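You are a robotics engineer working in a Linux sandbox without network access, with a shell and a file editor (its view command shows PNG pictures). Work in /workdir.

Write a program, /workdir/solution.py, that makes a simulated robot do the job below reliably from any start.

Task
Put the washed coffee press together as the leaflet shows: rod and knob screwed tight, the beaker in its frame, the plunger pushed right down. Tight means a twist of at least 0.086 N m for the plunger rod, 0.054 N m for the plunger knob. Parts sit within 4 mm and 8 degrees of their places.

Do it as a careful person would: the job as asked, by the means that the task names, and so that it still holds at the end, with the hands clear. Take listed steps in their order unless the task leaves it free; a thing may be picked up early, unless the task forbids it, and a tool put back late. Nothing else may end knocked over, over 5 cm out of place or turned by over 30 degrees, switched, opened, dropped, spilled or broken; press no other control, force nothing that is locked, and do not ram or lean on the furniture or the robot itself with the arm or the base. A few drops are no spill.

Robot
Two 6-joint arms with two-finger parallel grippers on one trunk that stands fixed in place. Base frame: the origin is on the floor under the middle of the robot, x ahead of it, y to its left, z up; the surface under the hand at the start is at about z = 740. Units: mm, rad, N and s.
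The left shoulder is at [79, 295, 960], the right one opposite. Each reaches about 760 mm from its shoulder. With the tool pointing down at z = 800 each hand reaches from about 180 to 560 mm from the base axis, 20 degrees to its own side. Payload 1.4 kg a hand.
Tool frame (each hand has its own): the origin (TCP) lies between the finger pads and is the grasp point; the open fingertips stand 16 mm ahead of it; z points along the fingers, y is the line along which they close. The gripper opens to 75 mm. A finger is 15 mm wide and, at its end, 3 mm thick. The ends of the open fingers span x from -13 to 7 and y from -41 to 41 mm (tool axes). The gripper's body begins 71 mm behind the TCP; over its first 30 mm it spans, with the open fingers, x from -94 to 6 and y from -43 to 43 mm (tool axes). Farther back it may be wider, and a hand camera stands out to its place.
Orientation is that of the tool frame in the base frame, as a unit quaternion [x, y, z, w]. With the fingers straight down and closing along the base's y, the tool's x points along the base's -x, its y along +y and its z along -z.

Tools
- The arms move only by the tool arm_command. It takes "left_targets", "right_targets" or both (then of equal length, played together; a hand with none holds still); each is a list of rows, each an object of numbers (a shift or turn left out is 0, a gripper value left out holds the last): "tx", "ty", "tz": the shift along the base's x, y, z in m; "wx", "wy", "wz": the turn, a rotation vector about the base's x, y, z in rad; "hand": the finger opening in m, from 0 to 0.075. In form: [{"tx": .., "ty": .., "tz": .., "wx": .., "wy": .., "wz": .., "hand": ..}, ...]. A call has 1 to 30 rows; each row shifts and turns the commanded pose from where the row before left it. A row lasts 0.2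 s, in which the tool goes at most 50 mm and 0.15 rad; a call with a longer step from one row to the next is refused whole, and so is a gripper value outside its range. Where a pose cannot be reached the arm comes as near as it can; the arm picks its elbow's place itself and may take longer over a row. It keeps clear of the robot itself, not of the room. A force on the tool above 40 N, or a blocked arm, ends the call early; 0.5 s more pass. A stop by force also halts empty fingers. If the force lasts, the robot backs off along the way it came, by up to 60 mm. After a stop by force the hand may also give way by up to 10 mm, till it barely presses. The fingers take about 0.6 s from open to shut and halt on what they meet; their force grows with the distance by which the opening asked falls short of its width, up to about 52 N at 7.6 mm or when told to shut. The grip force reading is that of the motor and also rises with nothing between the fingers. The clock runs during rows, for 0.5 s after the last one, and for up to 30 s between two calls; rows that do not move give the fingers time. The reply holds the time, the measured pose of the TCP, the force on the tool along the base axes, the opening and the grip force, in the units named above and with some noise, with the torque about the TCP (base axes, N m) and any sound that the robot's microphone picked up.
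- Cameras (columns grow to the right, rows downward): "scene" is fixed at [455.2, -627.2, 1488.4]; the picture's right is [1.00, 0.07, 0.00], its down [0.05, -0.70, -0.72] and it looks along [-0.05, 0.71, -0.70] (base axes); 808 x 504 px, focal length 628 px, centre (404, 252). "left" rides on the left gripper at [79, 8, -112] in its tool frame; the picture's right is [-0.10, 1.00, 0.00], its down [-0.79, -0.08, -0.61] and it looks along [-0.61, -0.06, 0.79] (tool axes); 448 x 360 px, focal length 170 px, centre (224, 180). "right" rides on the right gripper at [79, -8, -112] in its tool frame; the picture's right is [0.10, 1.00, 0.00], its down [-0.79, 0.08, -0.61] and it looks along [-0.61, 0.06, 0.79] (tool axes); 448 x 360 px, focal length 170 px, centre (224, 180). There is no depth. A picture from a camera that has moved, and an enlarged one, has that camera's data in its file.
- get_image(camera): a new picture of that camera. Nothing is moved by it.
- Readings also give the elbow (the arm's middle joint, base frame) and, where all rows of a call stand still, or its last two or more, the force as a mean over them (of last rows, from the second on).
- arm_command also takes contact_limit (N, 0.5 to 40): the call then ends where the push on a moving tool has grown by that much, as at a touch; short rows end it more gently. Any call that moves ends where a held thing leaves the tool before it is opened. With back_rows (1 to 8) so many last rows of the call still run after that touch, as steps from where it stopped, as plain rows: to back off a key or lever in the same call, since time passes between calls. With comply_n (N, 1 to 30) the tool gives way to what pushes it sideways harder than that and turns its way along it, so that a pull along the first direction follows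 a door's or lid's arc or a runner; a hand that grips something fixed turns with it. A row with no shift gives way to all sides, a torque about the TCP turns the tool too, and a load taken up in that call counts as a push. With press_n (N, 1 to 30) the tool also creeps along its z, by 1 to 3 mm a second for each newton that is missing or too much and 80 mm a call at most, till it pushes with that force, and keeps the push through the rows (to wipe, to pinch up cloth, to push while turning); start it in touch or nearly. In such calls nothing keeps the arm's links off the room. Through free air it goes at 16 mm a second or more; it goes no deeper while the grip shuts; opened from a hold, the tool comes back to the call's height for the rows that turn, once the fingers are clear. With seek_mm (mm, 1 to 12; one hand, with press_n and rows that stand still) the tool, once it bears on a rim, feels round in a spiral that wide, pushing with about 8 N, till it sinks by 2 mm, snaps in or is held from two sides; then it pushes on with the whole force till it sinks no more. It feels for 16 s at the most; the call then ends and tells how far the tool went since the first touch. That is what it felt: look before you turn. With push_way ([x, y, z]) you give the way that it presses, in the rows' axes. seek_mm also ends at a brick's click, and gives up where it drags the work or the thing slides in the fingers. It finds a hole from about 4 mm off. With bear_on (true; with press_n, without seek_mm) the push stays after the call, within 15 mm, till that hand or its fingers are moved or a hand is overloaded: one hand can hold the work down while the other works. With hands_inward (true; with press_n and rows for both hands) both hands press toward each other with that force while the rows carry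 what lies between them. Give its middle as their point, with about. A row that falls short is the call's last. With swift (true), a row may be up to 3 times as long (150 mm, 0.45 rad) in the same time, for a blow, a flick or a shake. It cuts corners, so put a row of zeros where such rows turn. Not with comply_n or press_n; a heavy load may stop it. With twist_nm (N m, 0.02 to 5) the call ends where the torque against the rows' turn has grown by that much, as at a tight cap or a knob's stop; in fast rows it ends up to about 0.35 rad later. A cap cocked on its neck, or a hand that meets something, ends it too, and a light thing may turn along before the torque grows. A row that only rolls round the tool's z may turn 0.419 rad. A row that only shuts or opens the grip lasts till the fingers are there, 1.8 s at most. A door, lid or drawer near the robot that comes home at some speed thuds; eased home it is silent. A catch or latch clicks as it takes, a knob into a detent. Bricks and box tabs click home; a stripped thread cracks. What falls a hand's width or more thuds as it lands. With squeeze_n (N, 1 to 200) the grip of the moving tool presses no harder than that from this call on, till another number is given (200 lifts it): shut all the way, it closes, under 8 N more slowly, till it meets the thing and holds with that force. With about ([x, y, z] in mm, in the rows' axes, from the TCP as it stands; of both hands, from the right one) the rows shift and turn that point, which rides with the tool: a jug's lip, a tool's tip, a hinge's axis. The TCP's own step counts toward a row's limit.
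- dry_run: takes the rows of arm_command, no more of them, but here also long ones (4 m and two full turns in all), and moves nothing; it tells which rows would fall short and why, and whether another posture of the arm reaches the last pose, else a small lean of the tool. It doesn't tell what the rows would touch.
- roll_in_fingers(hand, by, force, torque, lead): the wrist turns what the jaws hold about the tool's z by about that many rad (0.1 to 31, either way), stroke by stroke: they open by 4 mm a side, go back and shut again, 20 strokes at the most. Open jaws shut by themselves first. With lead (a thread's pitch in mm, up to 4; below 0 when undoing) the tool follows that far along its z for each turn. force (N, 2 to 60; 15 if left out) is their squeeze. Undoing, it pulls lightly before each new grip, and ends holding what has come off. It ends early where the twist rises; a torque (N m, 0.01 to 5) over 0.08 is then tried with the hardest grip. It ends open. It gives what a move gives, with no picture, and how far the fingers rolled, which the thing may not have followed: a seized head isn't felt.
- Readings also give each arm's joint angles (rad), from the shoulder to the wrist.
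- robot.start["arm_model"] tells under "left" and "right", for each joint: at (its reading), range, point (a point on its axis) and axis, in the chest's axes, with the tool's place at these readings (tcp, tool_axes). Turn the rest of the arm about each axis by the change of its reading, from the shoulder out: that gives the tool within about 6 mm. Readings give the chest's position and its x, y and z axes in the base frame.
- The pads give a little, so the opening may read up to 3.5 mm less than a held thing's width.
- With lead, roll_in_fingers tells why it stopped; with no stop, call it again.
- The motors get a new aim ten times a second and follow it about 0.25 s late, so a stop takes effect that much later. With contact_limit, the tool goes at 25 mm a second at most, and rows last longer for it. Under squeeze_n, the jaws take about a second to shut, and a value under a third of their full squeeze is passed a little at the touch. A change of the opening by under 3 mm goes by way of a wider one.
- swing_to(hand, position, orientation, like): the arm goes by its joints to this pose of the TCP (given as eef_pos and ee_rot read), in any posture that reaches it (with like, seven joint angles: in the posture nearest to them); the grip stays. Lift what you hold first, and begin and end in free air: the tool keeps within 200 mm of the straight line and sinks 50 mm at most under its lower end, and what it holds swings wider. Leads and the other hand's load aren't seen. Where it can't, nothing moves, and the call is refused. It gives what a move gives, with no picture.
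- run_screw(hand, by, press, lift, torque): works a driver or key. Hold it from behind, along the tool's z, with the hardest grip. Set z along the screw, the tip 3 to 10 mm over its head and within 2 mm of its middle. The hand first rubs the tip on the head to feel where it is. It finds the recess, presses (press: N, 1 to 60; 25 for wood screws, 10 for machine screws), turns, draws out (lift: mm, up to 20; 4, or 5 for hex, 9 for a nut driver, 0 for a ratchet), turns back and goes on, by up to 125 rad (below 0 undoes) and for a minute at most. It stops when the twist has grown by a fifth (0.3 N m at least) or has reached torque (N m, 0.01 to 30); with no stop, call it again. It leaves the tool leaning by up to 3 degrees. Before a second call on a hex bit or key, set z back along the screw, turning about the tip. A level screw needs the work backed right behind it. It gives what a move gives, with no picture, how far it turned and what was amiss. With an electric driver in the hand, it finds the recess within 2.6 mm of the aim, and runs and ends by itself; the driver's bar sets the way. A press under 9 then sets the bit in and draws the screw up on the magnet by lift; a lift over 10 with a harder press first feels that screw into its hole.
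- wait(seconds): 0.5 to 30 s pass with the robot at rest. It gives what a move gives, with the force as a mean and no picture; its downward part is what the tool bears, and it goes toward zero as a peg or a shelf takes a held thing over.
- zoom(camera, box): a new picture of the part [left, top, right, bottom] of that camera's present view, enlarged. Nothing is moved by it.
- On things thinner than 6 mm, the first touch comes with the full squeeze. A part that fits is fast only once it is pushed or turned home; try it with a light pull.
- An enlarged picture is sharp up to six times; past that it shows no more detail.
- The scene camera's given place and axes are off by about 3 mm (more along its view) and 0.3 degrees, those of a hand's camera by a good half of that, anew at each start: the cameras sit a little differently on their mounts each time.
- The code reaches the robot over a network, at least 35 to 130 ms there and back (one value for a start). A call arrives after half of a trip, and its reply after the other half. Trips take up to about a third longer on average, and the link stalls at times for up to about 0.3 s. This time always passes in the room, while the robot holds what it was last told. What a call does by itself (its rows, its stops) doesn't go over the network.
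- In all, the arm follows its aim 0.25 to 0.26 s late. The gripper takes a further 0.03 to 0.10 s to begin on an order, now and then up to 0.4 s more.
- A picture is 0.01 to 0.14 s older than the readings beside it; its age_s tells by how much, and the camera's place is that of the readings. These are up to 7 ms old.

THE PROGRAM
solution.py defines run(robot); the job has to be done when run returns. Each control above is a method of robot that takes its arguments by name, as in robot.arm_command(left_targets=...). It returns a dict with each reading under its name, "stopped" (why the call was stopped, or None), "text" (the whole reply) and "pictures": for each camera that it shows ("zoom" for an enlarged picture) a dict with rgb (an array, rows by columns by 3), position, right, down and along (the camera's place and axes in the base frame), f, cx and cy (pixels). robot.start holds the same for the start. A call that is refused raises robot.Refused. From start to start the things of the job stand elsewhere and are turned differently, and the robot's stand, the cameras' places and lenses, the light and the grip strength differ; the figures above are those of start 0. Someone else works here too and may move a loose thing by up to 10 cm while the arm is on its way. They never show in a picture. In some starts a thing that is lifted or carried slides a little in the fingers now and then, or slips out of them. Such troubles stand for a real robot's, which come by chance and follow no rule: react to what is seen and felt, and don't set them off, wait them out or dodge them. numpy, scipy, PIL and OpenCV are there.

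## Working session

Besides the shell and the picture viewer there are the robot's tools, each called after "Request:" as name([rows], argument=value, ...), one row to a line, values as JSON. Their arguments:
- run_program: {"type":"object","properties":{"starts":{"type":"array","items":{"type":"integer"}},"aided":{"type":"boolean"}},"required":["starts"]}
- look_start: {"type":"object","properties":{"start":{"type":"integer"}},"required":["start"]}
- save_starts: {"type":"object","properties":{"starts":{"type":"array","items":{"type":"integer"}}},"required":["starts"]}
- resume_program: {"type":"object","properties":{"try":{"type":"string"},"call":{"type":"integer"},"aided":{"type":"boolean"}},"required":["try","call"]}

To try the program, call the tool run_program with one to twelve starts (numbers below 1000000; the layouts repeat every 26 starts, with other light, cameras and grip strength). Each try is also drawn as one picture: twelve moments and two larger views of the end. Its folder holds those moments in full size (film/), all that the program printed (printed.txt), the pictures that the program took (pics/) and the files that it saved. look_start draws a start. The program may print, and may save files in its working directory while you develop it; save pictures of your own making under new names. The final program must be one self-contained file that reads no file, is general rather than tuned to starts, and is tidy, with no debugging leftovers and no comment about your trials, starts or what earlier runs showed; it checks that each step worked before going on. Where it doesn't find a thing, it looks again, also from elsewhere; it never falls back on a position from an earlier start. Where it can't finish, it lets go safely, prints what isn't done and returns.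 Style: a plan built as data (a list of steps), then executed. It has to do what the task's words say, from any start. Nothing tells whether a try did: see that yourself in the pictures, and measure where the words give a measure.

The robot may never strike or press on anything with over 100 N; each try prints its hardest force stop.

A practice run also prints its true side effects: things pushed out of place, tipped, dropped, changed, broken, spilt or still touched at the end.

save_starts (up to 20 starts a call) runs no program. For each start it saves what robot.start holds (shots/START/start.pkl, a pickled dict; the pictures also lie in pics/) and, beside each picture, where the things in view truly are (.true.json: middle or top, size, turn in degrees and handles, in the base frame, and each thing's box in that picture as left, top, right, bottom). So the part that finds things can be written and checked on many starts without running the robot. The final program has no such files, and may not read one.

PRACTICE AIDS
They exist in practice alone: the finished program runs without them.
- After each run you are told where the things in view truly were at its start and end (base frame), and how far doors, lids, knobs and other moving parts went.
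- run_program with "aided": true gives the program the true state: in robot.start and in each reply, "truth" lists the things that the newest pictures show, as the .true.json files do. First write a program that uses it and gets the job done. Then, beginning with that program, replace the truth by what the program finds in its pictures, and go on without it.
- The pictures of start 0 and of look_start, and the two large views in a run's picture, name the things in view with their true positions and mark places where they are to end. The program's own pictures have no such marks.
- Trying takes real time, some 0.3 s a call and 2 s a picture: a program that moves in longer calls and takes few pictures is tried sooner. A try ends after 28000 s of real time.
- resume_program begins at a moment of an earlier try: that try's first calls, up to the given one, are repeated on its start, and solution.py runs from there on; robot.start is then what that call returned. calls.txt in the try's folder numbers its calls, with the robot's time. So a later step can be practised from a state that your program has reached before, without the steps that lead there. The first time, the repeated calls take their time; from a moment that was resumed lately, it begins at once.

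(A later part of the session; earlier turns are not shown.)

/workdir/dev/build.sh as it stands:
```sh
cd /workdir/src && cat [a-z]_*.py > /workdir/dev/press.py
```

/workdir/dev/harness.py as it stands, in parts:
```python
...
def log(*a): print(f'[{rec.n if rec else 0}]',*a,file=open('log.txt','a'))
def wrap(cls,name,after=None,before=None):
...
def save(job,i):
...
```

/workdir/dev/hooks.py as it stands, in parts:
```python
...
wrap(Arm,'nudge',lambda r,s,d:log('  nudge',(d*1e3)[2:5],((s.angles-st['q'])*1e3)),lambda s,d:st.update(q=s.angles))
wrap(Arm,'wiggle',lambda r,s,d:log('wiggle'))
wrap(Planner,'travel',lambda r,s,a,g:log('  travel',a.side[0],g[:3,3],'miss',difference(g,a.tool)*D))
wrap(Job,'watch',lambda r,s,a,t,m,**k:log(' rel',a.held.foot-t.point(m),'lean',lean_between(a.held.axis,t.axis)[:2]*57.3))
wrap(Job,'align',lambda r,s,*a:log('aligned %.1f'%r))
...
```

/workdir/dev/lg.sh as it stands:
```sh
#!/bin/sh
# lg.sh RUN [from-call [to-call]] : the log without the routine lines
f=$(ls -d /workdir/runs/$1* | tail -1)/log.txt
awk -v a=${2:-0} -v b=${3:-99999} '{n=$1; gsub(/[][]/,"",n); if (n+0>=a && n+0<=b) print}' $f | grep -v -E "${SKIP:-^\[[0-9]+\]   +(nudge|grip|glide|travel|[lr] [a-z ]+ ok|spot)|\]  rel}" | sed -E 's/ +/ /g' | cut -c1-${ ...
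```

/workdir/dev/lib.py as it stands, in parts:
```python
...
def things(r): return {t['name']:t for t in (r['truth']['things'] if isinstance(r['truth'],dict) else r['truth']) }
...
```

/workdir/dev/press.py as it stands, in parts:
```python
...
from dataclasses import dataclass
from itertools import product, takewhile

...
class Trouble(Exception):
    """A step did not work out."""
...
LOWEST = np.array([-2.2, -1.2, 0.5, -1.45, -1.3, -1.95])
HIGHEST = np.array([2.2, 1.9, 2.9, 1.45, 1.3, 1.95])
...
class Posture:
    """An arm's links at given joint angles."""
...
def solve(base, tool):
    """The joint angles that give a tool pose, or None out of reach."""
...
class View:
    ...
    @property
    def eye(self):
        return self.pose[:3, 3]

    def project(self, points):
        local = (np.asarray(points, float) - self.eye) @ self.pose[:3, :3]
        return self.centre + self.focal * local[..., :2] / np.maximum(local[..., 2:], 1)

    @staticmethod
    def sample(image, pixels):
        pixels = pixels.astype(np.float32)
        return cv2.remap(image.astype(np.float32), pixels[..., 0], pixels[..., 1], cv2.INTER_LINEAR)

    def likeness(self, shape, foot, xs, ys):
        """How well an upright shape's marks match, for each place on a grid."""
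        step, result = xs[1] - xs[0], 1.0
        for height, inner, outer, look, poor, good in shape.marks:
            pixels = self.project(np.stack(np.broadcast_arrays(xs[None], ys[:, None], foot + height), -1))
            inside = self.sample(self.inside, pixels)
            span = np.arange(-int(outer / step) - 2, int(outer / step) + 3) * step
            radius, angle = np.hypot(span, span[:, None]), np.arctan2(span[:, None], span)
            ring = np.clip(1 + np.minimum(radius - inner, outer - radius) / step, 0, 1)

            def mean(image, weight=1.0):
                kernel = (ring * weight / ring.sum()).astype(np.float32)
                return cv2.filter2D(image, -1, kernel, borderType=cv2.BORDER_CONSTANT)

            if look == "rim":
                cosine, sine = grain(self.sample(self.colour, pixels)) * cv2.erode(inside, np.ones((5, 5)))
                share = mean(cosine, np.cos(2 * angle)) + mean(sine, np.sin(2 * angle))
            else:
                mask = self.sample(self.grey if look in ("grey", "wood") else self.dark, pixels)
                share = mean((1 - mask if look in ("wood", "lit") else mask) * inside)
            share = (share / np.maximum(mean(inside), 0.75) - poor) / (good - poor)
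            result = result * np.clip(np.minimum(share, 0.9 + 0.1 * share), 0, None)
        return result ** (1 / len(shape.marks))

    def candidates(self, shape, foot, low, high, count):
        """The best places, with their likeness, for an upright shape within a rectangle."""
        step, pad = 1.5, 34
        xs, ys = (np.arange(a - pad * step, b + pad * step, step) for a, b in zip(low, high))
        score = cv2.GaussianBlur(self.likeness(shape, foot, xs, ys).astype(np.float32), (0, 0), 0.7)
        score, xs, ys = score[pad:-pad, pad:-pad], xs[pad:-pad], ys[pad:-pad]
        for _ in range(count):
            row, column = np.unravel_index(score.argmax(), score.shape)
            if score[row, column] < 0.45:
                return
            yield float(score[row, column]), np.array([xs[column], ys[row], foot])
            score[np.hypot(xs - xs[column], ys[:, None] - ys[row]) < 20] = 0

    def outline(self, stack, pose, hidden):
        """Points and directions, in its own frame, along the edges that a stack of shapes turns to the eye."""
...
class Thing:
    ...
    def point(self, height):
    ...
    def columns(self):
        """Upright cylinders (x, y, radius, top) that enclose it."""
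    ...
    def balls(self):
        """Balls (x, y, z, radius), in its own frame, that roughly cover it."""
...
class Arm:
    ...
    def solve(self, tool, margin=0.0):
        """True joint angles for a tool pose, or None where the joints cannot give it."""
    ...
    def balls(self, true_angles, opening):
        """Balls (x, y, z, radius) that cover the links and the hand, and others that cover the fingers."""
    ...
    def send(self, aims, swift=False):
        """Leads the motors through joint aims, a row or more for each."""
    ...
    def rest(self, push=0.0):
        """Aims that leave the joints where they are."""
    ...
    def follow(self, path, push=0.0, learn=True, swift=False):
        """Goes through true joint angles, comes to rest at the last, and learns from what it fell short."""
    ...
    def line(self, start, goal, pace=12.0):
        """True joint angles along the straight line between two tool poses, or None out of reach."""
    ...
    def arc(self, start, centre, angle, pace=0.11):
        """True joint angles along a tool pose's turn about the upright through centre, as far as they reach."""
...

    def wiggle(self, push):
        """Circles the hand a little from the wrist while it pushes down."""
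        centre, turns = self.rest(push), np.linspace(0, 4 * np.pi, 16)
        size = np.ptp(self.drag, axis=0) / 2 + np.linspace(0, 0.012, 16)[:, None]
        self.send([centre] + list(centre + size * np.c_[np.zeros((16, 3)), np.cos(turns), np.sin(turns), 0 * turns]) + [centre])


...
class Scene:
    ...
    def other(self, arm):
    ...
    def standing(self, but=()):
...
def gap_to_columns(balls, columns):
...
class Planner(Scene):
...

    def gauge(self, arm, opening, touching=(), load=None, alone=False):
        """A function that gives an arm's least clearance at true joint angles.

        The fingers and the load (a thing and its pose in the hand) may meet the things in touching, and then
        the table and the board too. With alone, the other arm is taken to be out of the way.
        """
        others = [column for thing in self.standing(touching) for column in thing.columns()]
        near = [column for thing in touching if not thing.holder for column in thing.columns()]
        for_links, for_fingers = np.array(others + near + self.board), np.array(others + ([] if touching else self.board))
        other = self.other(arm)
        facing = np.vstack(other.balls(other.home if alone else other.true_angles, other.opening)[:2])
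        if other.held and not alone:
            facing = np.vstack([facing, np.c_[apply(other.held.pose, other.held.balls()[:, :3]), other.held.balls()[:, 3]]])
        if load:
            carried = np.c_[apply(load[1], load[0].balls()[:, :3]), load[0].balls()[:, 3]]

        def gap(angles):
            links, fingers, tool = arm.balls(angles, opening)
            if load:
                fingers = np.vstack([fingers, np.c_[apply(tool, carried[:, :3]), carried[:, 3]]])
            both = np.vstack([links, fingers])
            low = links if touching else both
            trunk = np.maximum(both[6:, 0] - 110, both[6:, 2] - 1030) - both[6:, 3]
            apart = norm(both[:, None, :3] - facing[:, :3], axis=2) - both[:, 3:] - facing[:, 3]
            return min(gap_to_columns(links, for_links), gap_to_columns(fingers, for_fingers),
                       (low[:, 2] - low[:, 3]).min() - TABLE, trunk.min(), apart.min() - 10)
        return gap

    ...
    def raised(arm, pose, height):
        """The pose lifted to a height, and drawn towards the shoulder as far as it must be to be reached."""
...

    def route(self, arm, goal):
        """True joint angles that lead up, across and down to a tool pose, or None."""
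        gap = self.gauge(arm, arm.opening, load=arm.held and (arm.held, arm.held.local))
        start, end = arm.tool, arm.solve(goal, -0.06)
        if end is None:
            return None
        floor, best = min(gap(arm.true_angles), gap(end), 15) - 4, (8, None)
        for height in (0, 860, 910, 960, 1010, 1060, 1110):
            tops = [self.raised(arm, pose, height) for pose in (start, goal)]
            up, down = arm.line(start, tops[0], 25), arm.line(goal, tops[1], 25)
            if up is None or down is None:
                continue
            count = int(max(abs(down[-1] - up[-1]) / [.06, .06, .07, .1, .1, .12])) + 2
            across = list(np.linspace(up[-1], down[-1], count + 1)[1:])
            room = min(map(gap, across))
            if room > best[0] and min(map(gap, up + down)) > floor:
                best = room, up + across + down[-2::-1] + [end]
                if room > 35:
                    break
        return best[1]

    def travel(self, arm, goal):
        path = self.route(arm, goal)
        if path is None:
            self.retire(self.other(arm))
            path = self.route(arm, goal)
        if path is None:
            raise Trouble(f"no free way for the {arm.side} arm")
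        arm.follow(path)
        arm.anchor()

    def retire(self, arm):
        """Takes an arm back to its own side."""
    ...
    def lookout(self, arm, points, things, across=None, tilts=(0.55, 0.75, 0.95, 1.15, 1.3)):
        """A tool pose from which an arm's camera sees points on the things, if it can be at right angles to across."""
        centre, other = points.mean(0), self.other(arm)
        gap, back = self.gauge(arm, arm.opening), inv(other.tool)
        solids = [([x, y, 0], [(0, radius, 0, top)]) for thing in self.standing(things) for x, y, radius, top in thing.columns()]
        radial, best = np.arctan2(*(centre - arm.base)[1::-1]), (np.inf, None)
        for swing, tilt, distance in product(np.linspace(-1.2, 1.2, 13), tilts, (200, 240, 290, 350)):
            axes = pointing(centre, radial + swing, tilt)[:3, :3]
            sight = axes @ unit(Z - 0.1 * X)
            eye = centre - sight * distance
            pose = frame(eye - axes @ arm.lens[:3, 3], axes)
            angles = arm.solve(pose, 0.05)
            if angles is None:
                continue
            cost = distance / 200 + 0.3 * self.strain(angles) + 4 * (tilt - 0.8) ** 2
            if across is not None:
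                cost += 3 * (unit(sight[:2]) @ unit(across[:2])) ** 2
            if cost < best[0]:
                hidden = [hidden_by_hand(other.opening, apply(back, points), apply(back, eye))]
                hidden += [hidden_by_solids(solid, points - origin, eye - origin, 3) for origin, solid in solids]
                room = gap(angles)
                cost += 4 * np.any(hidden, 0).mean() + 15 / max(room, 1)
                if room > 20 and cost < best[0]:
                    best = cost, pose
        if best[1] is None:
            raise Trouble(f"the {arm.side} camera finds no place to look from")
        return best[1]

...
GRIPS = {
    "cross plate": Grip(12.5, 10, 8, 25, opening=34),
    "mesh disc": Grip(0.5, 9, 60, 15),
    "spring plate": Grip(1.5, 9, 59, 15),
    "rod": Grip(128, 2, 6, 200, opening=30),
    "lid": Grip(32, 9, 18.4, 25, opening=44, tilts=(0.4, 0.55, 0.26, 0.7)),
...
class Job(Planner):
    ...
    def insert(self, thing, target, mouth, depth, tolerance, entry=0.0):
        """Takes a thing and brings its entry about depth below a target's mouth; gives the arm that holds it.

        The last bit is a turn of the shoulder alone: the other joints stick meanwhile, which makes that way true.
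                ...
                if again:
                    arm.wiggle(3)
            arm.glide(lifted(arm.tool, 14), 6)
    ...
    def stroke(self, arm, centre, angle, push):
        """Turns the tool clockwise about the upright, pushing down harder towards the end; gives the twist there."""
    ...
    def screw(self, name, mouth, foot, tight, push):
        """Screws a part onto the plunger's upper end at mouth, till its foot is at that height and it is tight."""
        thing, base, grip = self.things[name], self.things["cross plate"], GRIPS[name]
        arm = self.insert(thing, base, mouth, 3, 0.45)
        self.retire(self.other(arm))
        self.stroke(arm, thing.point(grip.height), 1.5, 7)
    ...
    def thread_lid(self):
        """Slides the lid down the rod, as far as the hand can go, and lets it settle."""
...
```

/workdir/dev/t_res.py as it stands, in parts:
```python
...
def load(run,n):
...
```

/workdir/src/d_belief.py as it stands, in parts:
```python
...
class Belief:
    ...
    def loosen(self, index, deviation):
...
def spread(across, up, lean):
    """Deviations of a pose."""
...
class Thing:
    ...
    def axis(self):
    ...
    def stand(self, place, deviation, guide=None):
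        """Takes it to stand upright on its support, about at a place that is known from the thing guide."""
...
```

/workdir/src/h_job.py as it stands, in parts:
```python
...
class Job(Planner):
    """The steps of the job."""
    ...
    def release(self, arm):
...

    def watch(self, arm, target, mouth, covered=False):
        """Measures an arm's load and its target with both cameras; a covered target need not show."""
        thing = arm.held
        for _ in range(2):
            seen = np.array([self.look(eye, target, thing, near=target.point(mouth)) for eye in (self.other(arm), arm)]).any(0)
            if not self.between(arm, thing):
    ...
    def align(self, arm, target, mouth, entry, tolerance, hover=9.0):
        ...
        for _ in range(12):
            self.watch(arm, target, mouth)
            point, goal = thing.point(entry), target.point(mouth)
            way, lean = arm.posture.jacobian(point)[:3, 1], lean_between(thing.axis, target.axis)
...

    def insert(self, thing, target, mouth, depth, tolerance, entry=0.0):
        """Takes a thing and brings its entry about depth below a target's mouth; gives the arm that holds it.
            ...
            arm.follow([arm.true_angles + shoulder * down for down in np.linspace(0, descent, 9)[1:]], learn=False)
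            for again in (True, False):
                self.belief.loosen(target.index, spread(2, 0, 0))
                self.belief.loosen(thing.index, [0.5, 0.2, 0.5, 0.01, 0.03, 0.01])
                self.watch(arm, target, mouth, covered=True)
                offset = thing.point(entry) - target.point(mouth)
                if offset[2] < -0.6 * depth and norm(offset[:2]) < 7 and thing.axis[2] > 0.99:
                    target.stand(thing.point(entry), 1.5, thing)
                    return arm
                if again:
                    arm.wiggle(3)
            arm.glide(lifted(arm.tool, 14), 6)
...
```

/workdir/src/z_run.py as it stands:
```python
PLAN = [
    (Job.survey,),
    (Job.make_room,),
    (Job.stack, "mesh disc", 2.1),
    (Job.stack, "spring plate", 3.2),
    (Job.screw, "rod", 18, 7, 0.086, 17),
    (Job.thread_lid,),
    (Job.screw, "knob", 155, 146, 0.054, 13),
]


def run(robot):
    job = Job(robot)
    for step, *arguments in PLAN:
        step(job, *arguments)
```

View /workdir/runs/026_start4/film.png

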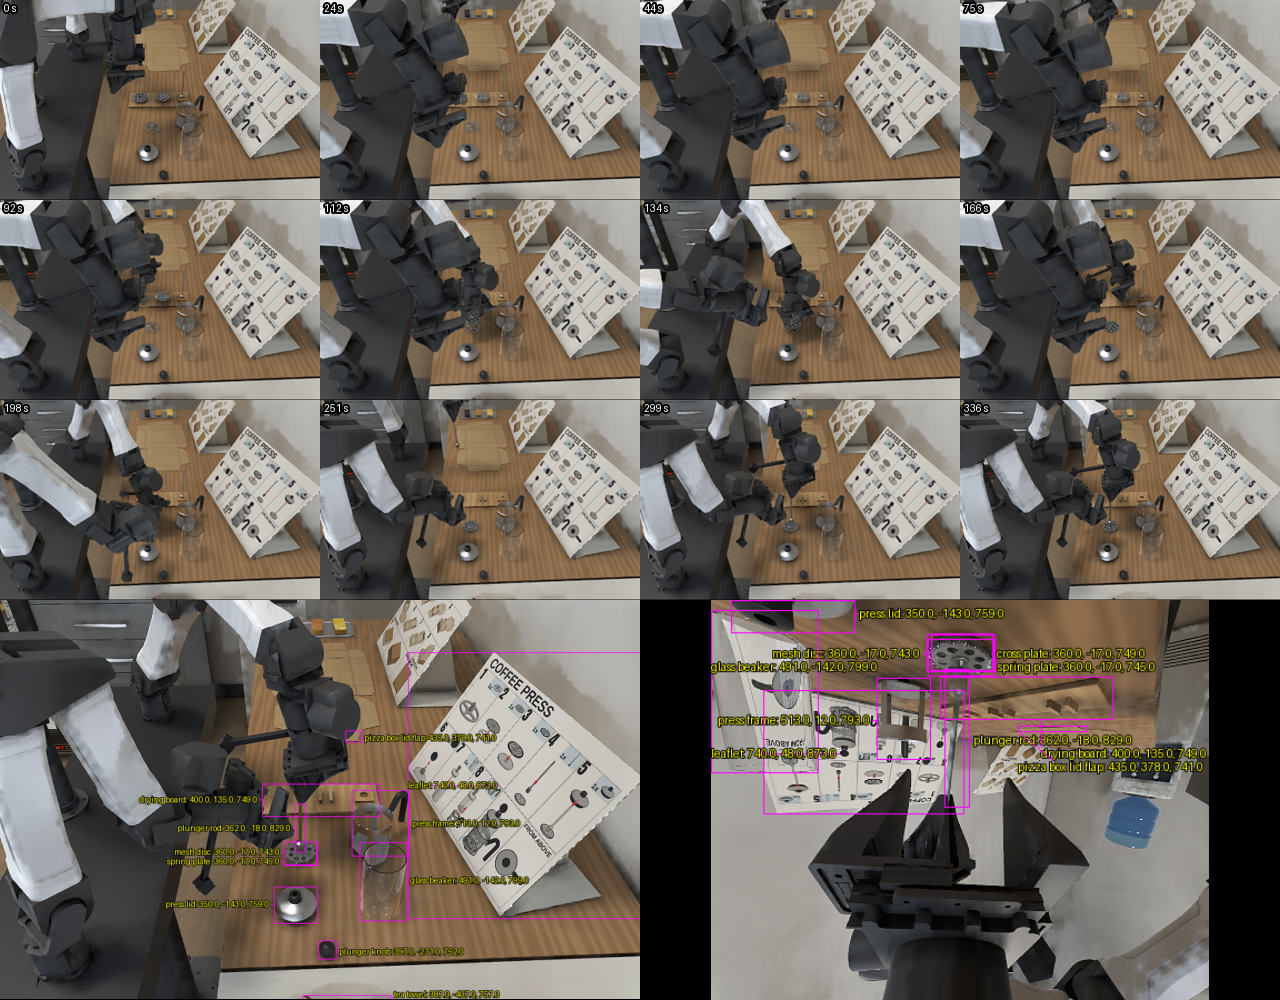

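```bash
cd /workdir; python3 - <<'E'
import re
def sub(f,a,b):
    s=open(f).read(); assert s.count(a)==1,(f,a,s.count(a)); open(f,'w').write(s.replace(a,b))
g='src/g_plan.py'
sub(g,'''    def gauge(self, arm, opening, touching=(), load=None, alone=False):''','''    def gauge(self, arm, opening, touching=(), load=None, alone=False, sink=0.0):''')
sub(g,'''With alone, the other arm is taken to be out of the way.
''','''With alone, the other arm is taken to be out of the way; with sink, to be
        about to come down that far.
''')
sub(g,'''        if load:
            carried''','''        if sink:
            facing = np.vstack([facing, facing - [0, 0, sink, 0]])
        if load:
            carried''')
sub(g,'''    def route(self, arm, goal):
        """True joint angles that lead up, across and down to a tool pose, or None."""
        gap = self.gauge(arm, arm.opening, load=arm.held and (arm.held, arm.held.local))
        start, end = arm.tool, arm.solve(goal, -0.06)
        if end is None:
            return None
        floor, best = min(gap(arm.true_angles), gap(end), 15) - 4, (8, None)
        for height in (0, 860, 910, 960, 1010, 1060, 1110):
            tops = [self.raised(arm, pose, height) for pose in (start, goal)]
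            up, down = arm.line(start, tops[0], 25), arm.line(goal, tops[1], 25)
            if up is None or down is None:
                continue
            count = int(max(abs(down[-1] - up[-1]) / [.06, .06, .07, .1, .1, .12])) + 2
            across = list(np.linspace(up[-1], down[-1], count + 1)[1:])
            room = min(map(gap, across))
            if room > best[0] and min(map(gap, up + down)) > floor:
                best = room, up + across + down[-2::-1] + [end]
                if room > 35:
                    break
        return best[1]
''','''    @staticmethod
    def escape(angles, gap, room):
        """True joint angles that lead out of a tight place till there is that much room, each the way that gains most."""
        path, steps = [angles], 0.03 * np.array(list(product(*[(0, -1, 1)] * 4, [0], [0])))
        while gap(path[-1]) < room and len(path) < 14:
            options = path[-1] + steps
            path.append(max(options[(options == np.clip(options, LOWEST, HIGHEST)).all(1)], key=gap, default=path[-1]))
        return path

    def bridge(self, arm, first, last, gap):
        """True joint angles that lead up, across and down from the first to the last, or None."""
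        ends = [Posture(arm.base, angles).tool for angles in (first, last)]
        floor, best = min(gap(first), gap(last), 15) - 4, (8, None)
        for height in (0, 860, 910, 960, 1010, 1060, 1110):
            up, down = (arm.line(pose, self.raised(arm, pose, height), 25) for pose in ends)
            if up is None or down is None:
                continue
            count = int(max(abs(down[-1] - up[-1]) / [.06, .06, .07, .1, .1, .12])) + 2
            across = list(np.linspace(up[-1], down[-1], count + 1)[1:])
            room = min(map(gap, across))
            if room > best[0] and min(map(gap, up + down)) > floor:
                best = room, up + across + down[-2::-1]
                if room > 35:
                    break
        return best[1]

    def route(self, arm, goal):
        """True joint angles that lead clear of everything to a tool pose, or None."""
        gap = self.gauge(arm, arm.opening, load=arm.held and (arm.held, arm.held.local))
        end = arm.solve(goal, -0.06)
        for room in () if end is None else (-np.inf, 25, 55):
            out, back = (self.escape(angles, gap, room) for angles in (arm.true_angles, end))
            between = self.bridge(arm, out[-1], back[-1], gap)
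            if between:
                return out[1:] + between + back[::-1]
''')
sub(g,"gap, back = self.gauge(arm, arm.opening), inv(other.tool)","gap, back = self.gauge(arm, arm.opening, sink=45), inv(other.tool)")
sub('src/e_arm.py','''    def wiggle(self, push):
        """Circles the hand a little from the wrist while it pushes down."""
        centre, turns = self.rest(push), np.linspace(0, 4 * np.pi, 16)
        size = np.ptp(self.drag, axis=0) / 2 + np.linspace(0, 0.012, 16)[:, None]
        self.send([centre] + list(centre + size * np.c_[np.zeros((16, 3)), np.cos(turns), np.sin(turns), 0 * turns]) + [centre])
''','''    def wiggle(self, centre, push):
        """Twists the tool to and fro about the upright through centre while it pushes down."""
        there, back = (self.arc(self.tool, centre, angle) for angle in (0.3, -0.3))
        self.follow(there + there[-2::-1] + back + back[-2::-1] + [self.true_angles], push, learn=False)
''')
h='src/h_job.py'
sub(h,"arm.wiggle(3)","arm.wiggle(thing.point(entry), 3)")
sub(h,'''        thing, base, grip = self.things[name], self.things["cross plate"], GRIPS[name]
        arm = self.insert(thing, base, mouth, 3, 0.45)
        self.retire''','''        self.tighten(self.insert(self.things[name], self.things["cross plate"], mouth, 3, 0.45), foot, tight, push)

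    def tighten(self, arm, foot, tight, push):
        """Screws an arm's load down on the plunger, stroke by stroke."""
        thing, base = arm.held, self.things["cross plate"]
        name, grip = thing.name, GRIPS[thing.name]
        self.retire''')
sub('dev/hooks.py',"lambda r,s,d:log('wiggle')","lambda r,s,*d:log('wiggle')")
E
sh dev/build.sh; cat > tmp/t1.py <<'E'
import sys; sys.path.insert(0,'/workdir/dev')
from press import *
import pickle,time
np.set_printoptions(precision=2,suppress=True,linewidth=200)
job,i,n=pickle.load(open('/workdir/runs/026_start4/stepin222.pkl','rb'))
arm=job.arms[1]
gap=job.gauge(arm,arm.opening); t=time.time(); p=job.route(arm,Posture(arm.base,arm.home).tool); print(time.time()-t,np.array([gap(a) for a in p]).round()); print(np.array(p[:8]))
E
python3 tmp/t1.py
cat > solution.py <<'E'
import sys; sys.path.insert(0,'/workdir/dev')
import harness as H, hooks, press as P
def extra(job):
    job.tighten(job.arms[0],7,0.086,17); H.save(job,5); job.thread_lid(); H.save(job,6)
def run(robot): H.run(robot,'/workdir/runs/026_start4/stepin222.pkl',extra=extra)
E
```

```text
Traceback (most recent call last):
  File "/workdir/tmp/t1.py", line 7, in <module>
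    gap=job.gauge(arm,arm.opening); t=time.time(); p=job.route(arm,Posture(arm.base,arm.home).tool); print(time.time()-t,np.array([gap(a) for a in p]).round()); print(np.array(p[:8]))
                                                                                                                                                   ^
TypeError: 'NoneType' object is not iterable
```

```bash
cd /workdir; cat > tmp/t1.py <<'E'
import sys; sys.path.insert(0,'/workdir/dev')
from press import *
import pickle,time
np.set_printoptions(precision=2,suppress=True,linewidth=200)
job,i,n=pickle.load(open('/workdir/runs/026_start4/stepin222.pkl','rb'))
arm=job.arms[1]
gap=job.gauge(arm,arm.opening); p=job.escape(arm.true_angles,gap,55); print(np.c_[p,[gap(a) for a in p]]); print(job.belief.mean[arm.offset], arm.angles)
for a in p[::3]:
  links,fingers,tool=arm.balls(a,75); o=job.arms[0]; f=np.vstack(o.balls(o.true_angles,o.opening)[:2]); both=np.vstack([links,fingers])
  ap=norm(both[:, None, :3] - f[:, :3], axis=2) - both[:, 3:] - f[:, 3]; print(np.unravel_index(ap.argmin(),ap.shape),ap.min(),(np.maximum(both[6:, 0] - 110, both[6:, 2] - 1030) - both[6:, 3]).min(),(both[:,2]-both[:,3]).min()-740, tool[:3,3])
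E
python3 tmp/t1.py
```

```text
[[ 0.82  0.12  2.84 -0.95  0.04  0.02 -5.16]
 [ 0.79  0.15  2.87 -0.92  0.04  0.02 16.77]
 [ 0.76  0.18  2.84 -0.89  0.04  0.02 25.56]
 [ 0.73  0.18  2.84 -0.89  0.04  0.02 28.73]
 [ 0.7   0.15  2.84 -0.86  0.04  0.02 31.2 ]
 [ 0.7   0.15  2.84 -0.86  0.04  0.02 31.2 ]
 [ 0.7   0.15  2.84 -0.86  0.04  0.02 31.2 ]
 [ 0.7   0.15  2.84 -0.86  0.04  0.02 31.2 ]
 [ 0.7   0.15  2.84 -0.86  0.04  0.02 31.2 ]
 [ 0.7   0.15  2.84 -0.86  0.04  0.02 31.2 ]
 [ 0.7   0.15  2.84 -0.86  0.04  0.02 31.2 ]
 [ 0.7   0.15  2.84 -0.86  0.04  0.02 31.2 ]
 [ 0.7   0.15  2.84 -0.86  0.04  0.02 31.2 ]
 [ 0.7   0.15  2.84 -0.86  0.04  0.02 31.2 ]]
[ 0.03 -0.02  0.01 -0.03  0.    0.  ] [ 0.79  0.14  2.83 -0.94  0.04  0.02]
(np.int64(24), np.int64(16)) 4.8040500007991085 17.776506067447315 61.943814654578546 [306.6  -46.78 850.7 ]
(np.int64(12), np.int64(16)) 44.36232214762383 28.726767736745472 48.876069623926014 [315.9  -81.06 819.79]
(np.int64(24), np.int64(11)) 42.81581122048749 31.19828757862811 52.952668908859096 [321.77 -89.33 823.86]
(np.int64(24), np.int64(11)) 42.81581122048749 31.19828757862811 52.952668908859096 [321.77 -89.33 823.86]
(np.int64(24), np.int64(11)) 42.81581122048749 31.19828757862811 52.952668908859096 [321.77 -89.33 823.86]
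```

```bash
cd /workdir; python3 - <<'E'
s=open('src/g_plan.py').read()
a=s.index('    @staticmethod\n    def escape'); b=s.index('    def bridge')
s=s[:a]+'''    @staticmethod
    def exits(arm, angles, gap):
        """Short ways, as true joint angles, that lead out of a tight place; the one to the most room first."""
        ways = [np.linspace(angles, angles + step, 9) for step in product((-.5, -.25, 0, .25, .5), *[(-.25, 0, .25)] * 3, [0], [0])]
        ways = [way for way in ways if np.all((way[-1] > LOWEST) & (way[-1] < HIGHEST))
                and Posture(arm.base, way[-1]).tool[2, 3] > Posture(arm.base, angles).tool[2, 3] - 15]
        least = np.minimum(gap(angles) - 2 + 4 * np.arange(9), 12)
        ways = sorted(ways, key=lambda way: -min(gap(way[-1]), 60) + 10 * norm(way[-1] - angles))
        return (list(way) for way in ways if all(gap(step) > room for step, room in zip(way, least)))

'''+s[b:]
a=s.index('        for room in () if end'); b=s.index('    def travel')
s=s[:a]+'''        if end is None:
            return None

        def ends():
            yield [arm.true_angles], [end]
            outs, backs = ([[angles], *islice(self.exits(arm, angles, gap), 3)] for angles in (arm.true_angles, end))
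            yield from islice(product(outs, backs), 1, None)

        for out, back in ends():
            between = self.bridge(arm, out[-1], back[-1], gap)
            if between:
                return out[1:] + between + back[::-1]

'''+s[b:]
open('src/g_plan.py','w').write(s)
s=open('src/a_geometry.py').read().replace('import product, takewhile','import islice, product, takewhile'); open('src/a_geometry.py','w').write(s)
E
sh dev/build.sh; cat > tmp/t1.py <<'E'
import sys; sys.path.insert(0,'/workdir/dev')
from press import *
import pickle,time
np.set_printoptions(precision=2,suppress=True,linewidth=200)
job,i,n=pickle.load(open('/workdir/runs/026_start4/stepin222.pkl','rb'))
arm=job.arms[1]
gap=job.gauge(arm,arm.opening); t=time.time(); p=job.route(arm,Posture(arm.base,arm.home).tool); print(time.time()-t,np.array([gap(a) for a in p]).round()); print(np.array([Posture(arm.base,a).tool[:3,3] for a in p[::3]]).round().T)
E
python3 tmp/t1.py
```

```text
Traceback (most recent call last):
  File "/workdir/tmp/t1.py", line 7, in <module>
    gap=job.gauge(arm,arm.opening); t=time.time(); p=job.route(arm,Posture(arm.base,arm.home).tool); print(time.time()-t,np.array([gap(a) for a in p]).round()); print(np.array([Posture(arm.base,a).tool[:3,3] for a in p[::3]]).round().T)
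                                                                                                                                                   ^
TypeError: 'NoneType' object is not iterable
```

```bash
cd /workdir; cat > tmp/t1.py <<'E'
import sys; sys.path.insert(0,'/workdir/dev')
from press import *
import pickle,time
np.set_printoptions(precision=2,suppress=True,linewidth=200)
job,i,n=pickle.load(open('/workdir/runs/026_start4/stepin222.pkl','rb'))
arm=job.arms[1]
gap=job.gauge(arm,arm.opening); t=time.time(); ex=list(job.exits(arm,arm.true_angles,gap)); print(time.time()-t,len(ex))
def why(a):
  links,fingers,tool=arm.balls(a,75); o=job.arms[0]; f=np.vstack(o.balls(o.true_angles,o.opening)[:2]); both=np.vstack([links,fingers])
  ap=norm(both[:, None, :3] - f[:, :3], axis=2) - both[:, 3:] - f[:, 3]; cols=np.array([c for t in job.standing() for c in t.columns()])
  return np.array([ap.min()-10,(np.maximum(both[6:, 0] - 110, both[6:, 2] - 1030) - both[6:, 3]).min(),(both[:,2]-both[:,3]).min()-740,gap_to_columns(both,cols),*tool[:3,3]]).round()
for w in ex[:6]: print(w[-1],why(w[-1]))
for d in np.linspace(0,.8,9): print(d,why(arm.true_angles-[d,0,0,0,0,0]))
print(arm.home)
E
python3 tmp/t1.py
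```

```text
0.24686193466186523 0
0.0 [ -5.  18.  62.  69. 307. -47. 851.]
0.1 [ 14.  29.  62.  62. 331. -73. 851.]
0.2 [   4.   38.   62.   62.  352. -101.  851.]
0.30000000000000004 [  11.   46.   62.   58.  370. -131.  851.]
0.4 [  33.   53.   62.   62.  386. -163.  851.]
0.5 [  62.   59.   62.   56.  398. -196.  851.]
0.6000000000000001 [  94.   63.   62.   59.  407. -230.  851.]
0.7000000000000001 [ 126.   66.   62.   75.  412. -265.  851.]
0.8 [ 153.   67.   62.   81.  414. -301.  851.]
[ 0.   -0.29  1.87  1.21  0.    0.  ]
```

```bash
cd /workdir; python3 - <<'E'
s=open('src/g_plan.py').read()
a=s.index('    @staticmethod\n    def exits'); b=s.index('    def bridge')
s=s[:a]+'''    @staticmethod
    def exits(arm, angles, gap):
        """The three roomiest short ways, as true joint angles, that lead out of a tight place."""
        found, height = [], Posture(arm.base, angles).tool[2, 3]
        for step in product((-.5, -.25, 0, .25, .5), *[(-.2, 0, .2)] * 3, [0], [0]):
            way = np.linspace(angles, angles + step, 9)
            if np.all((way[-1] > LOWEST) & (way[-1] < HIGHEST)) and Posture(arm.base, way[-1]).tool[2, 3] > height - 30:
                rooms = np.array([gap(between) for between in way])
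                if rooms.min() > min(rooms[0], 8) - 3:
                    found.append((min(rooms[1:].min(), 20) + min(rooms[-1], 60) / 3 - 5 * norm(step), list(way)))
        return [way for _, way in sorted(found, key=lambda option: -option[0])[:3]]

'''+s[b:]
s=s.replace("[[angles], *islice(self.exits(arm, angles, gap), 3)]","[[angles], *self.exits(arm, angles, gap)]")
open('src/g_plan.py','w').write(s)
E
sh dev/build.sh; cat > tmp/t1.py <<'E'
import sys; sys.path.insert(0,'/workdir/dev')
from press import *
import pickle,time
np.set_printoptions(precision=2,suppress=True,linewidth=200)
job,i,n=pickle.load(open('/workdir/runs/026_start4/stepin222.pkl','rb'))
arm=job.arms[1]
gap=job.gauge(arm,arm.opening); t=time.time(); p=job.route(arm,Posture(arm.base,arm.home).tool); print(time.time()-t,np.array([gap(a) for a in p]).round()); print(np.array([Posture(arm.base,a).tool[:3,3] for a in p[::3]]).round().T)
E
python3 tmp/t1.py
```

```text
1.6497910022735596 [ 5. 13.  5.  5. 13. 27. 44. 56. 56. 56. 52. 49. 46. 45. 45. 46. 49. 53. 58. 66. 74. 78. 79. 80. 82. 85. 88. 89. 80. 70. 58. 47. 63. 63. 63.]
[[ 322.  362.  391.  398.  411.  418.  417.  407.  388.  359.  321.  290.]
 [ -63. -116. -175. -196. -207. -220. -234. -250. -266. -281. -293. -300.]
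 [ 851.  851.  851.  851.  855.  866.  885.  909.  938.  971. 1006. 1030.]]
```

Request:
resume_program(try="026_start4", call=222)

```text
start 4: the program ran to its end; ended at 354 s after 8 calls; force stops 0; side effects: none; picture: runs/027_start4/film.png
truly, at the start (base frame, mm): cross plate middle [367.0, -20.0, 749.0], turned -124.0 degrees; mesh disc middle [320.0, 136.0, 759.0], turned -90.0 degrees; spring plate middle [415.0, 135.0, 760.0], turned -90.0 degrees; press lid middle [350.0, -143.0, 759.0], turned -54.0 degrees; glass beaker middle [491.0, -142.0, 799.0], turned 106.0 degrees; press frame middle [513.0, 12.0, 793.0], turned 31.0 degrees; plunger rod middle [495.0, 135.0, 822.0], turned 180.0 degrees; plunger knob middle [397.0, -231.0, 752.0], turned -162.0 degrees; drying board middle [400.0, 135.0, 749.0], turned -90.0 degrees; pizza box lid flap middle [435.0, 378.0, 741.0], turned to 0.0 degrees (shut 90.0, open 0.0); tea towel middle [387.0, -407.0, 757.0]
truly, at the end (base frame, mm): cross plate middle [365.0, -19.0, 749.0], turned -125.0 degrees; mesh disc middle [365.0, -18.0, 743.0], turned -149.0 degrees; spring plate middle [365.0, -19.0, 745.0], turned -120.0 degrees; press lid middle [350.0, -143.0, 759.0], turned -54.0 degrees; glass beaker middle [491.0, -142.0, 799.0], turned 106.0 degrees; press frame middle [513.0, 12.0, 793.0], turned 31.0 degrees; plunger rod middle [410.0, 53.0, 753.0], turned 151.0 degrees; plunger knob middle [397.0, -231.0, 752.0], turned -162.0 degrees; drying board middle [400.0, 135.0, 749.0], turned -90.0 degrees; tea towel middle [387.0, -407.0, 757.0]; leaflet middle [740.0, 48.0, 873.0], turned -79.0 degrees; pizza box lid flap middle [435.0, 378.0, 741.0], turned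 to 0.0 degrees (shut 90.0, open 0.0)
truly, parts that move: pizza box lid flap turns from 90 (shut) to 0 (open) degrees: 0 at the start, 0 to 0 on the way, 0 at the end; pizza box right lid wing turns from 90 (shut) to 0 (open) degrees: 0 at the start, 0 to 0 on the way, 0 at the end; pizza box lid turns from 90 (shut) to 0 (open) degrees: 0 at the start, 0 to 0 on the way, 0 at the end; pizza box left lid wing turns from 90 (shut) to 0 (open) degrees: 0 at the start, 0 to 0 on the way, 0 at the end; pizza box right back ear turns from 90 (shut) to 0 (open) degrees: 0 at the start, 0 to 0 on the way, 0 at the end; pizza box back wall turns from 90 (shut) to 0 (open) degrees: -0 at the start, -0 to -0 on the way, -0 at the end
[230] Trouble('the rod is not seen on the cross plate')
```

```bash
cd /workdir; SKIP=xxx dev/lg.sh 027_start4 222 240 | head -20; tail -12 runs/027_start4/calls.txt; ls runs/027_start4 runs/027_start4/film
```

```text
[222] END 0 19:59:20
[226] stroke 1.5 twist 0.11
[228] grip l 24 -> 23.4
[230] l cross NO q0.14 n364 s-1.0 sd3.6 
[230] spot l []
[230] l rod NO q0.23 n103 s-1.0 sd3.6 
[230] spot l []
[230] FAIL Traceback (most recent call last):
219 331.0 s zoom
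220 334.2 s arm_command
221 334.2 s zoom
222 334.9 s zoom
223 343.6 s arm_command
224 345.9 s arm_command
225 348.2 s arm_command
226 349.0 s arm_command
227 349.8 s arm_command
228 350.7 s arm_command
229 354.4 s arm_command
230 354.4 s zoom
runs/027_start4:
calls.txt
film
film.png
log.txt
pics
printed.txt
r0230.png
s0230.pkl
solution.py
step7.pkl
v0230.jpg

runs/027_start4/film:
00_82s.png
01_97s.png
02_111s.png
03_133s.png
04_155s.png
05_177s.png
06_198s.png
07_221s.png
08_250s.png
09_298s.png
10_334s.png
11_354s.png
```

```bash
cd /workdir; cat > solution.py <<'E'
import sys; sys.path.insert(0,'/workdir/dev')
import harness as H, hooks, press as P, cv2, numpy as np
ims=[]
def extra(job):
    arm=job.arms[0]
    def pic(*a,**k):
        r=job.robot.zoom(camera='scene',box=[240,170,440,330]); ims.append(cv2.resize(r['pictures']['zoom']['rgb'],(400,320)))
        H.log('pic',len(ims),arm.opening,arm.support,arm.twist,arm.tool[:3,3],[ (t['name'][:12],t.get('middle') or t.get('centre'),t.get('tilt')) for t in r.get('truth',[]) if 'rod' in t['name'] or 'cross' in t['name']])
        im=ims+[ims[0]*0]*(-len(ims)%3); cv2.imwrite('seq.png',np.vstack([np.hstack(im[i:i+3]) for i in range(0,len(im),3)])[...,::-1])
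    job.retire(job.arms[1]); pic()
    H.wrap(P.Arm,'command',pic)
    job.tighten(arm,7,0.086,17)
def run(robot): H.run(robot,'/workdir/runs/026_start4/stepin222.pkl',extra=extra)
E
cat runs/026_start4/pics/*scene*.json | head -c 600; python3 -c "
import numpy as np,json,glob
d=json.load(open(sorted(glob.glob('/workdir/shots/4/**/*scene.json',recursive=True))[0]));print(d)
p=np.array([362,-18,820])-d['position'];z=p@d['along'];print(d['cx']+d['f']*(p@d['right'])/z,d['cy']+d['f']*(p@d['down'])/z)"
```

```text
{'position': [367.8, -668.7, 1427.8], 'right': [0.999, -0.0453, 0.0], 'down': [-0.0292, -0.6431, -0.7652], 'along': [0.0347, 0.7644, -0.6438], 'f': 639.3, 'cx': 404.0, 'cy': 252.0, 'age_s': 0.1}
378.62148792184036 285.66883278728284cat: 'runs/026_start4/pics/*scene*.json': No such file or directory
```

```bash
cd /workdir; sed -i 's/box=\[240,170,440,330\]/box=[290,200,490,360]/' solution.py
```

```text
(no output)
```

Request:
resume_program(try="026_start4", call=222, aided=true)

```text
start 4: the program ran to its end; ended at 355 s after 14 calls; force stops 0; side effects: none; picture: runs/028_start4/film.png
truly, at the start (base frame, mm): cross plate middle [367.0, -20.0, 749.0], turned -124.0 degrees; mesh disc middle [320.0, 136.0, 759.0], turned -90.0 degrees; spring plate middle [415.0, 135.0, 760.0], turned -90.0 degrees; press lid middle [350.0, -143.0, 759.0], turned -54.0 degrees; glass beaker middle [491.0, -142.0, 799.0], turned 106.0 degrees; press frame middle [513.0, 12.0, 793.0], turned 31.0 degrees; plunger rod middle [495.0, 135.0, 822.0], turned 180.0 degrees; plunger knob middle [397.0, -231.0, 752.0], turned -162.0 degrees; drying board middle [400.0, 135.0, 749.0], turned -90.0 degrees; pizza box lid flap middle [435.0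, 378.0, 741.0], turned to 0.0 degrees (shut 90.0, open 0.0); tea towel middle [387.0, -407.0, 757.0]
truly, at the end (base frame, mm): cross plate middle [365.0, -19.0, 749.0], turned -125.0 degrees; mesh disc middle [364.0, -18.0, 742.0], turned -149.0 degrees; spring plate middle [365.0, -19.0, 745.0], turned -120.0 degrees; press lid middle [350.0, -143.0, 759.0], turned -54.0 degrees; glass beaker middle [491.0, -142.0, 799.0], turned 106.0 degrees; press frame middle [513.0, 12.0, 793.0], turned 31.0 degrees; plunger rod middle [411.0, 55.0, 753.0], turned 151.0 degrees; plunger knob middle [397.0, -231.0, 752.0], turned -162.0 degrees; drying board middle [400.0, 135.0, 749.0], turned -90.0 degrees; tea towel middle [387.0, -407.0, 757.0]; leaflet middle [740.0, 48.0, 873.0], turned -79.0 degrees; pizza box lid flap middle [435.0, 378.0, 741.0], turned to 0.0 degrees (shut 90.0, open 0.0); yellow napkin middle [627.0, -411.0, 755.0]
truly, parts that move: pizza box lid flap turns from 90 (shut) to 0 (open) degrees: 0 at the start, 0 to 0 on the way, 0 at the end
[236] Trouble('the rod is not seen on the cross plate')
```

```bash
cd /workdir; SKIP=xxx W=260 dev/lg.sh 028_start4 222 240 | head -12
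```

```text
[222] END 0 20:01:10
[225] pic 1 4.6 -0.1 0.01 [356. -15.5 885. ] [('cross plate', [365.0, -19.0, 749.0], 0), ('plunger rod', [361.0, -18.0, 832.0], 2)]
[227] pic 2 4.9 6.6 0.14 [358.4 -15.1 885.7] [('cross plate', [365.0, -19.0, 749.0], 0), ('plunger rod', [366.0, -17.0, 832.0], 3)]
[229] pic 3 4.9 -1.6 -0.08 [360.6 -13.4 887.5] [('cross plate', [365.0, -19.0, 749.0], 0), ('plunger rod', [366.0, -17.0, 832.0], 3)]
[229] stroke 1.5 twist 0.14
[231] pic 4 4.9 -2.3 0.03 [361.4 -12.9 887.8] [('cross plate', [365.0, -19.0, 749.0], 0), ('plunger rod', [366.0, -17.0, 832.0], 3)]
[233] pic 5 23.7 -1.7 0.04 [361.4 -12.9 887.9] [('cross plate', [365.0, -19.0, 749.0], 0), ('plunger rod', [411.0, 56.0, 753.0], 92)]
[233] grip l 24 -> 23.7
[235] pic 6 23.7 -1.4 -0.01 [361.7 -7.2 885.8] [('cross plate', [365.0, -19.0, 749.0], 0), ('plunger rod', [411.0, 55.0, 753.0], 92)]
[236] l cross NO q0.19 n379 s-1.0 sd3.6 
[236] spot l []
[236] l rod NO q0.19 n94 s-1.0 sd3.6 
```

View /workdir/runs/028_start4/seq.png

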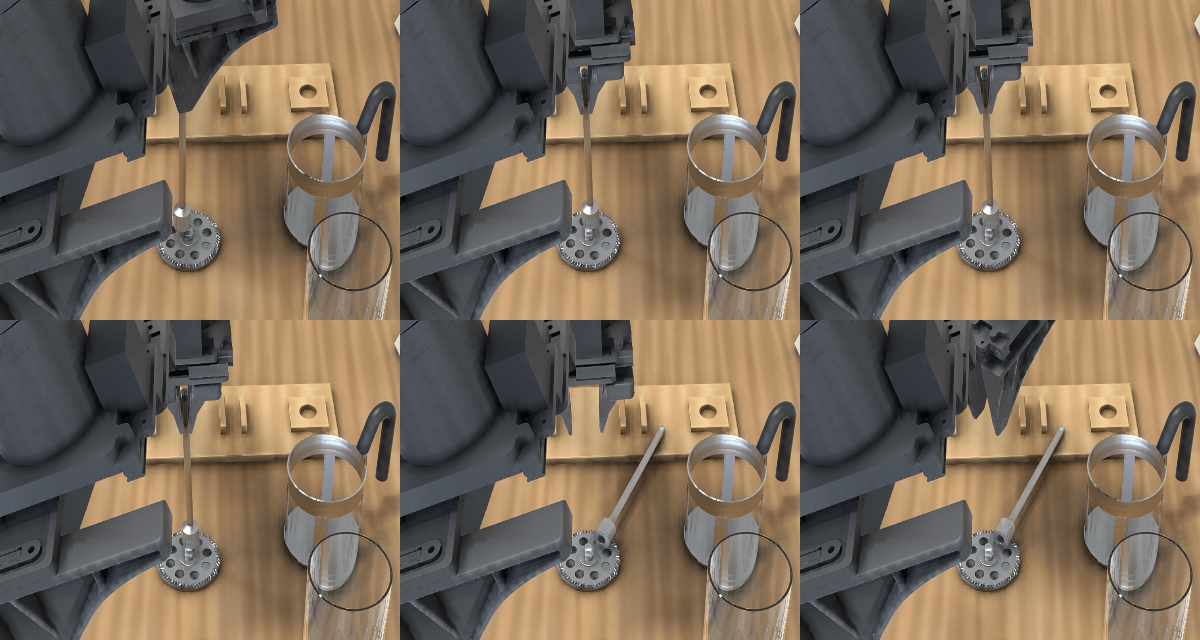

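```bash
cd /workdir; python3 - <<'E'
def sub(f,a,b):
    s=open(f).read(); assert s.count(a)==1,(f,a,s.count(a)); open(f,'w').write(s.replace(a,b))
h='src/h_job.py'
sub(h,'''        self.tighten(self.insert(self.things[name], self.things["cross plate"], mouth, 3, 0.45), foot, tight, push)

    def tighten(self, arm, foot, tight, push):
        """Screws an arm's load down on the plunger, stroke by stroke."""
        thing, base = arm.held, self.things["cross plate"]
        name, grip = thing.name, GRIPS[thing.name]
        self.retire(self.other(arm))
        self.stroke(arm, thing.point(grip.height), 1.5, 7)
        height, twists = (thing.foot - base.foot)[2], []
        base.stand(thing.foot, 2, thing)
        self.release(arm)
''','''        thing, base, grip = self.things[name], self.things["cross plate"], GRIPS[name]
        arm = self.insert(thing, base, mouth, 3, 0.45)
        self.retire(self.other(arm))
        self.stroke(arm, thing.point(grip.height), 1.5, 7)
        if not self.entered([arm], arm, base, mouth, 3):
            raise Trouble(f"the {name} has come off the thread")
        height, twists = (thing.foot - base.foot)[2], []
        self.release(arm)
''')
sub(h,'''            for again in (True, False):
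                self.belief.loosen(target.index, spread(2, 0, 0))
                self.belief.loosen(thing.index, [0.5, 0.2, 0.5, 0.01, 0.03, 0.01])
                self.watch(arm, target, mouth, covered=True)
                offset = thing.point(entry) - target.point(mouth)
                if offset[2] < -0.6 * depth and norm(offset[:2]) < 7 and thing.axis[2] > 0.99:
                    target.stand(thing.point(entry), 1.5, thing)
                    return arm
                if again:
''','''            for again in (True, False):
                if self.entered([watcher, arm], arm, target, mouth, depth, entry):
                    return arm
                if again:
''')
sub(h,'''    def insert(self, thing''','''    def entered(self, eyes, arm, target, mouth, depth, entry=0.0):
        """Whether the entry of an arm's load is seen to be about depth below the target's mouth."""
        thing = arm.held
        self.belief.loosen(target.index, spread(2, 0, 0))
        self.belief.loosen(thing.index, [0.5, 0.2, 0.5, 0.01, 0.03, 0.01])
        self.watch(eyes, arm, target, mouth, covered=True)
        offset = thing.point(entry) - target.point(mouth)
        inside = offset[2] < -0.6 * depth and norm(offset[:2]) < 7 and thing.axis[2] > 0.99
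        if inside:
            target.stand(thing.point(entry), 1.5, thing)
        return inside

    def insert(self, thing''')
sub(h,'def watch(self, arm, target, mouth, covered=False):','def watch(self, eyes, arm, target, mouth, covered=False):')
sub(h,'with both cameras; a covered','with the cameras of the eyes; a covered')
sub(h,"for eye in (self.other(arm), arm)]).any(0)","for eye in eyes]).any(0)")
sub(h,"            self.watch(arm, target, mouth)\n","            self.watch([self.other(arm), arm], arm, target, mouth)\n")
open(h,'a').write('''
    def sink_plunger(self):
        """Puts the plunger into the beaker."""
        plunger, beaker = self.things["cross plate"], self.things["beaker"]
        plunger.name = "plunger"
        arm = self.insert(plunger, beaker, beaker.height, 8, 0.7)
''')
sub('src/z_run.py',"0.054, 13),\n","0.054, 13),\n    (Job.sink_plunger,),\n")
sub('dev/hooks.py',"lambda r,s,a,t,m,**k:log(' rel'","lambda r,s,e,a,t,m,**k:log(' rel'")
E
sh dev/build.sh; cat > solution.py <<'E'
import sys; sys.path.insert(0,'/workdir/dev')
import harness as H, hooks
def run(robot): H.run(robot,'/workdir/runs/026_start4/step4.pkl')
E
```

```text
(no output)
```

Request:
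resume_program(try="026_start4", call=119)

```text
start 4: the program ran to its end; ended at 250 s after 25 calls; force stops 0; side effects: press rod is still touched; picture: runs/029_start4/film.png
truly, at the start (base frame, mm): cross plate middle [367.0, -20.0, 749.0], turned -124.0 degrees; mesh disc middle [320.0, 136.0, 759.0], turned -90.0 degrees; spring plate middle [415.0, 135.0, 760.0], turned -90.0 degrees; press lid middle [350.0, -143.0, 759.0], turned -54.0 degrees; glass beaker middle [491.0, -142.0, 799.0], turned 106.0 degrees; press frame middle [513.0, 12.0, 793.0], turned 31.0 degrees; plunger rod middle [495.0, 135.0, 822.0], turned 180.0 degrees; plunger knob middle [397.0, -231.0, 752.0], turned -162.0 degrees; drying board middle [400.0, 135.0, 749.0], turned -90.0 degrees; pizza box lid flap middle [435.0, 378.0, 741.0], turned to 0.0 degrees (shut 90.0, open 0.0); tea towel middle [387.0, -407.0, 757.0]
truly, at the end (base frame, mm): cross plate middle [366.0, -19.0, 749.0], turned -124.0 degrees; mesh disc middle [366.0, -19.0, 743.0], turned -148.0 degrees; spring plate middle [363.0, -16.0, 758.0], turned -116.0 degrees; press lid middle [350.0, -143.0, 759.0], turned -54.0 degrees; glass beaker middle [491.0, -142.0, 799.0], turned 106.0 degrees; press frame middle [513.0, 12.0, 793.0], turned 31.0 degrees; plunger rod middle [357.0, -18.0, 851.0], turned 147.0 degrees; plunger knob middle [397.0, -231.0, 752.0], turned -162.0 degrees; drying board middle [400.0, 135.0, 749.0], turned -90.0 degrees; tea towel middle [387.0, -407.0, 757.0]; leaflet middle [740.0, 48.0, 873.0], turned -79.0 degrees; pizza box lid flap middle [435.0, 378.0, 741.0], turned to 0.0 degrees (shut 90.0, open 0.0)
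truly, parts that move: pizza box lid flap turns from 90 (shut) to 0 (open) degrees: 0 at the start, 0 to 0 on the way, 0 at the end; pizza box right lid wing turns from 90 (shut) to 0 (open) degrees: 0 at the start, 0 to 0 on the way, 0 at the end; pizza box lid turns from 90 (shut) to 0 (open) degrees: 0 at the start, 0 to 0 on the way, 0 at the end; pizza box left lid wing turns from 90 (shut) to 0 (open) degrees: 0 at the start, 0 to 0 on the way, 0 at the end; pizza box right back ear turns from 90 (shut) to 0 (open) degrees: 0 at the start, 0 to 0 on the way, 0 at the end; pizza box back wall turns from 90 (shut) to 0 (open) degrees: -0 at the start, -0 to -0 on the way, -0 at the end
[144] Trouble('lost sight of the rod or the cross plate')
```

```bash
cd /workdir; ls tmp | head -50; ls runs/001*/ runs/001*/pics runs/002*/pics | head -40
```

```text
a.png
b.png
c.png
calib.pkl
o1.txt
o2.txt
obs1.pkl
sheet.py
t1.py
runs/002_start0/pics:
000_left.json
000_left.png
000_right.json
000_right.png
000_scene.json
000_scene.png
001_zoom.json
001_zoom.png
002_zoom.json
002_zoom.png
003_zoom.json
003_zoom.png
004_zoom.json
004_zoom.png
005_zoom.json
005_zoom.png
006_zoom.json
006_zoom.png
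007_zoom.json
007_zoom.png
008_zoom.json
008_zoom.png
009_zoom.json
009_zoom.pngls: cannot access 'runs/001*/': No such file or directory
ls: cannot access 'runs/001*/pics': No such file or directory
```

```bash
cd /workdir; python3 -c "
import cv2,glob,numpy as np
fs=sorted(glob.glob('runs/002_start0/pics/*zoom.png'))[:12]; ims=[cv2.resize(cv2.imread(f),(270,168)) for f in fs]
for f,i in zip(fs,ims): cv2.putText(i,f[-12:-9],(3,14),0,.5,(0,0,255))
ims+=[ims[0]*0]*(-len(ims)%4); cv2.imwrite('tmp/a.png',np.vstack([np.hstack(ims[i:i+4]) for i in range(0,len(ims),4)]))"
```

```text
(no output)
```

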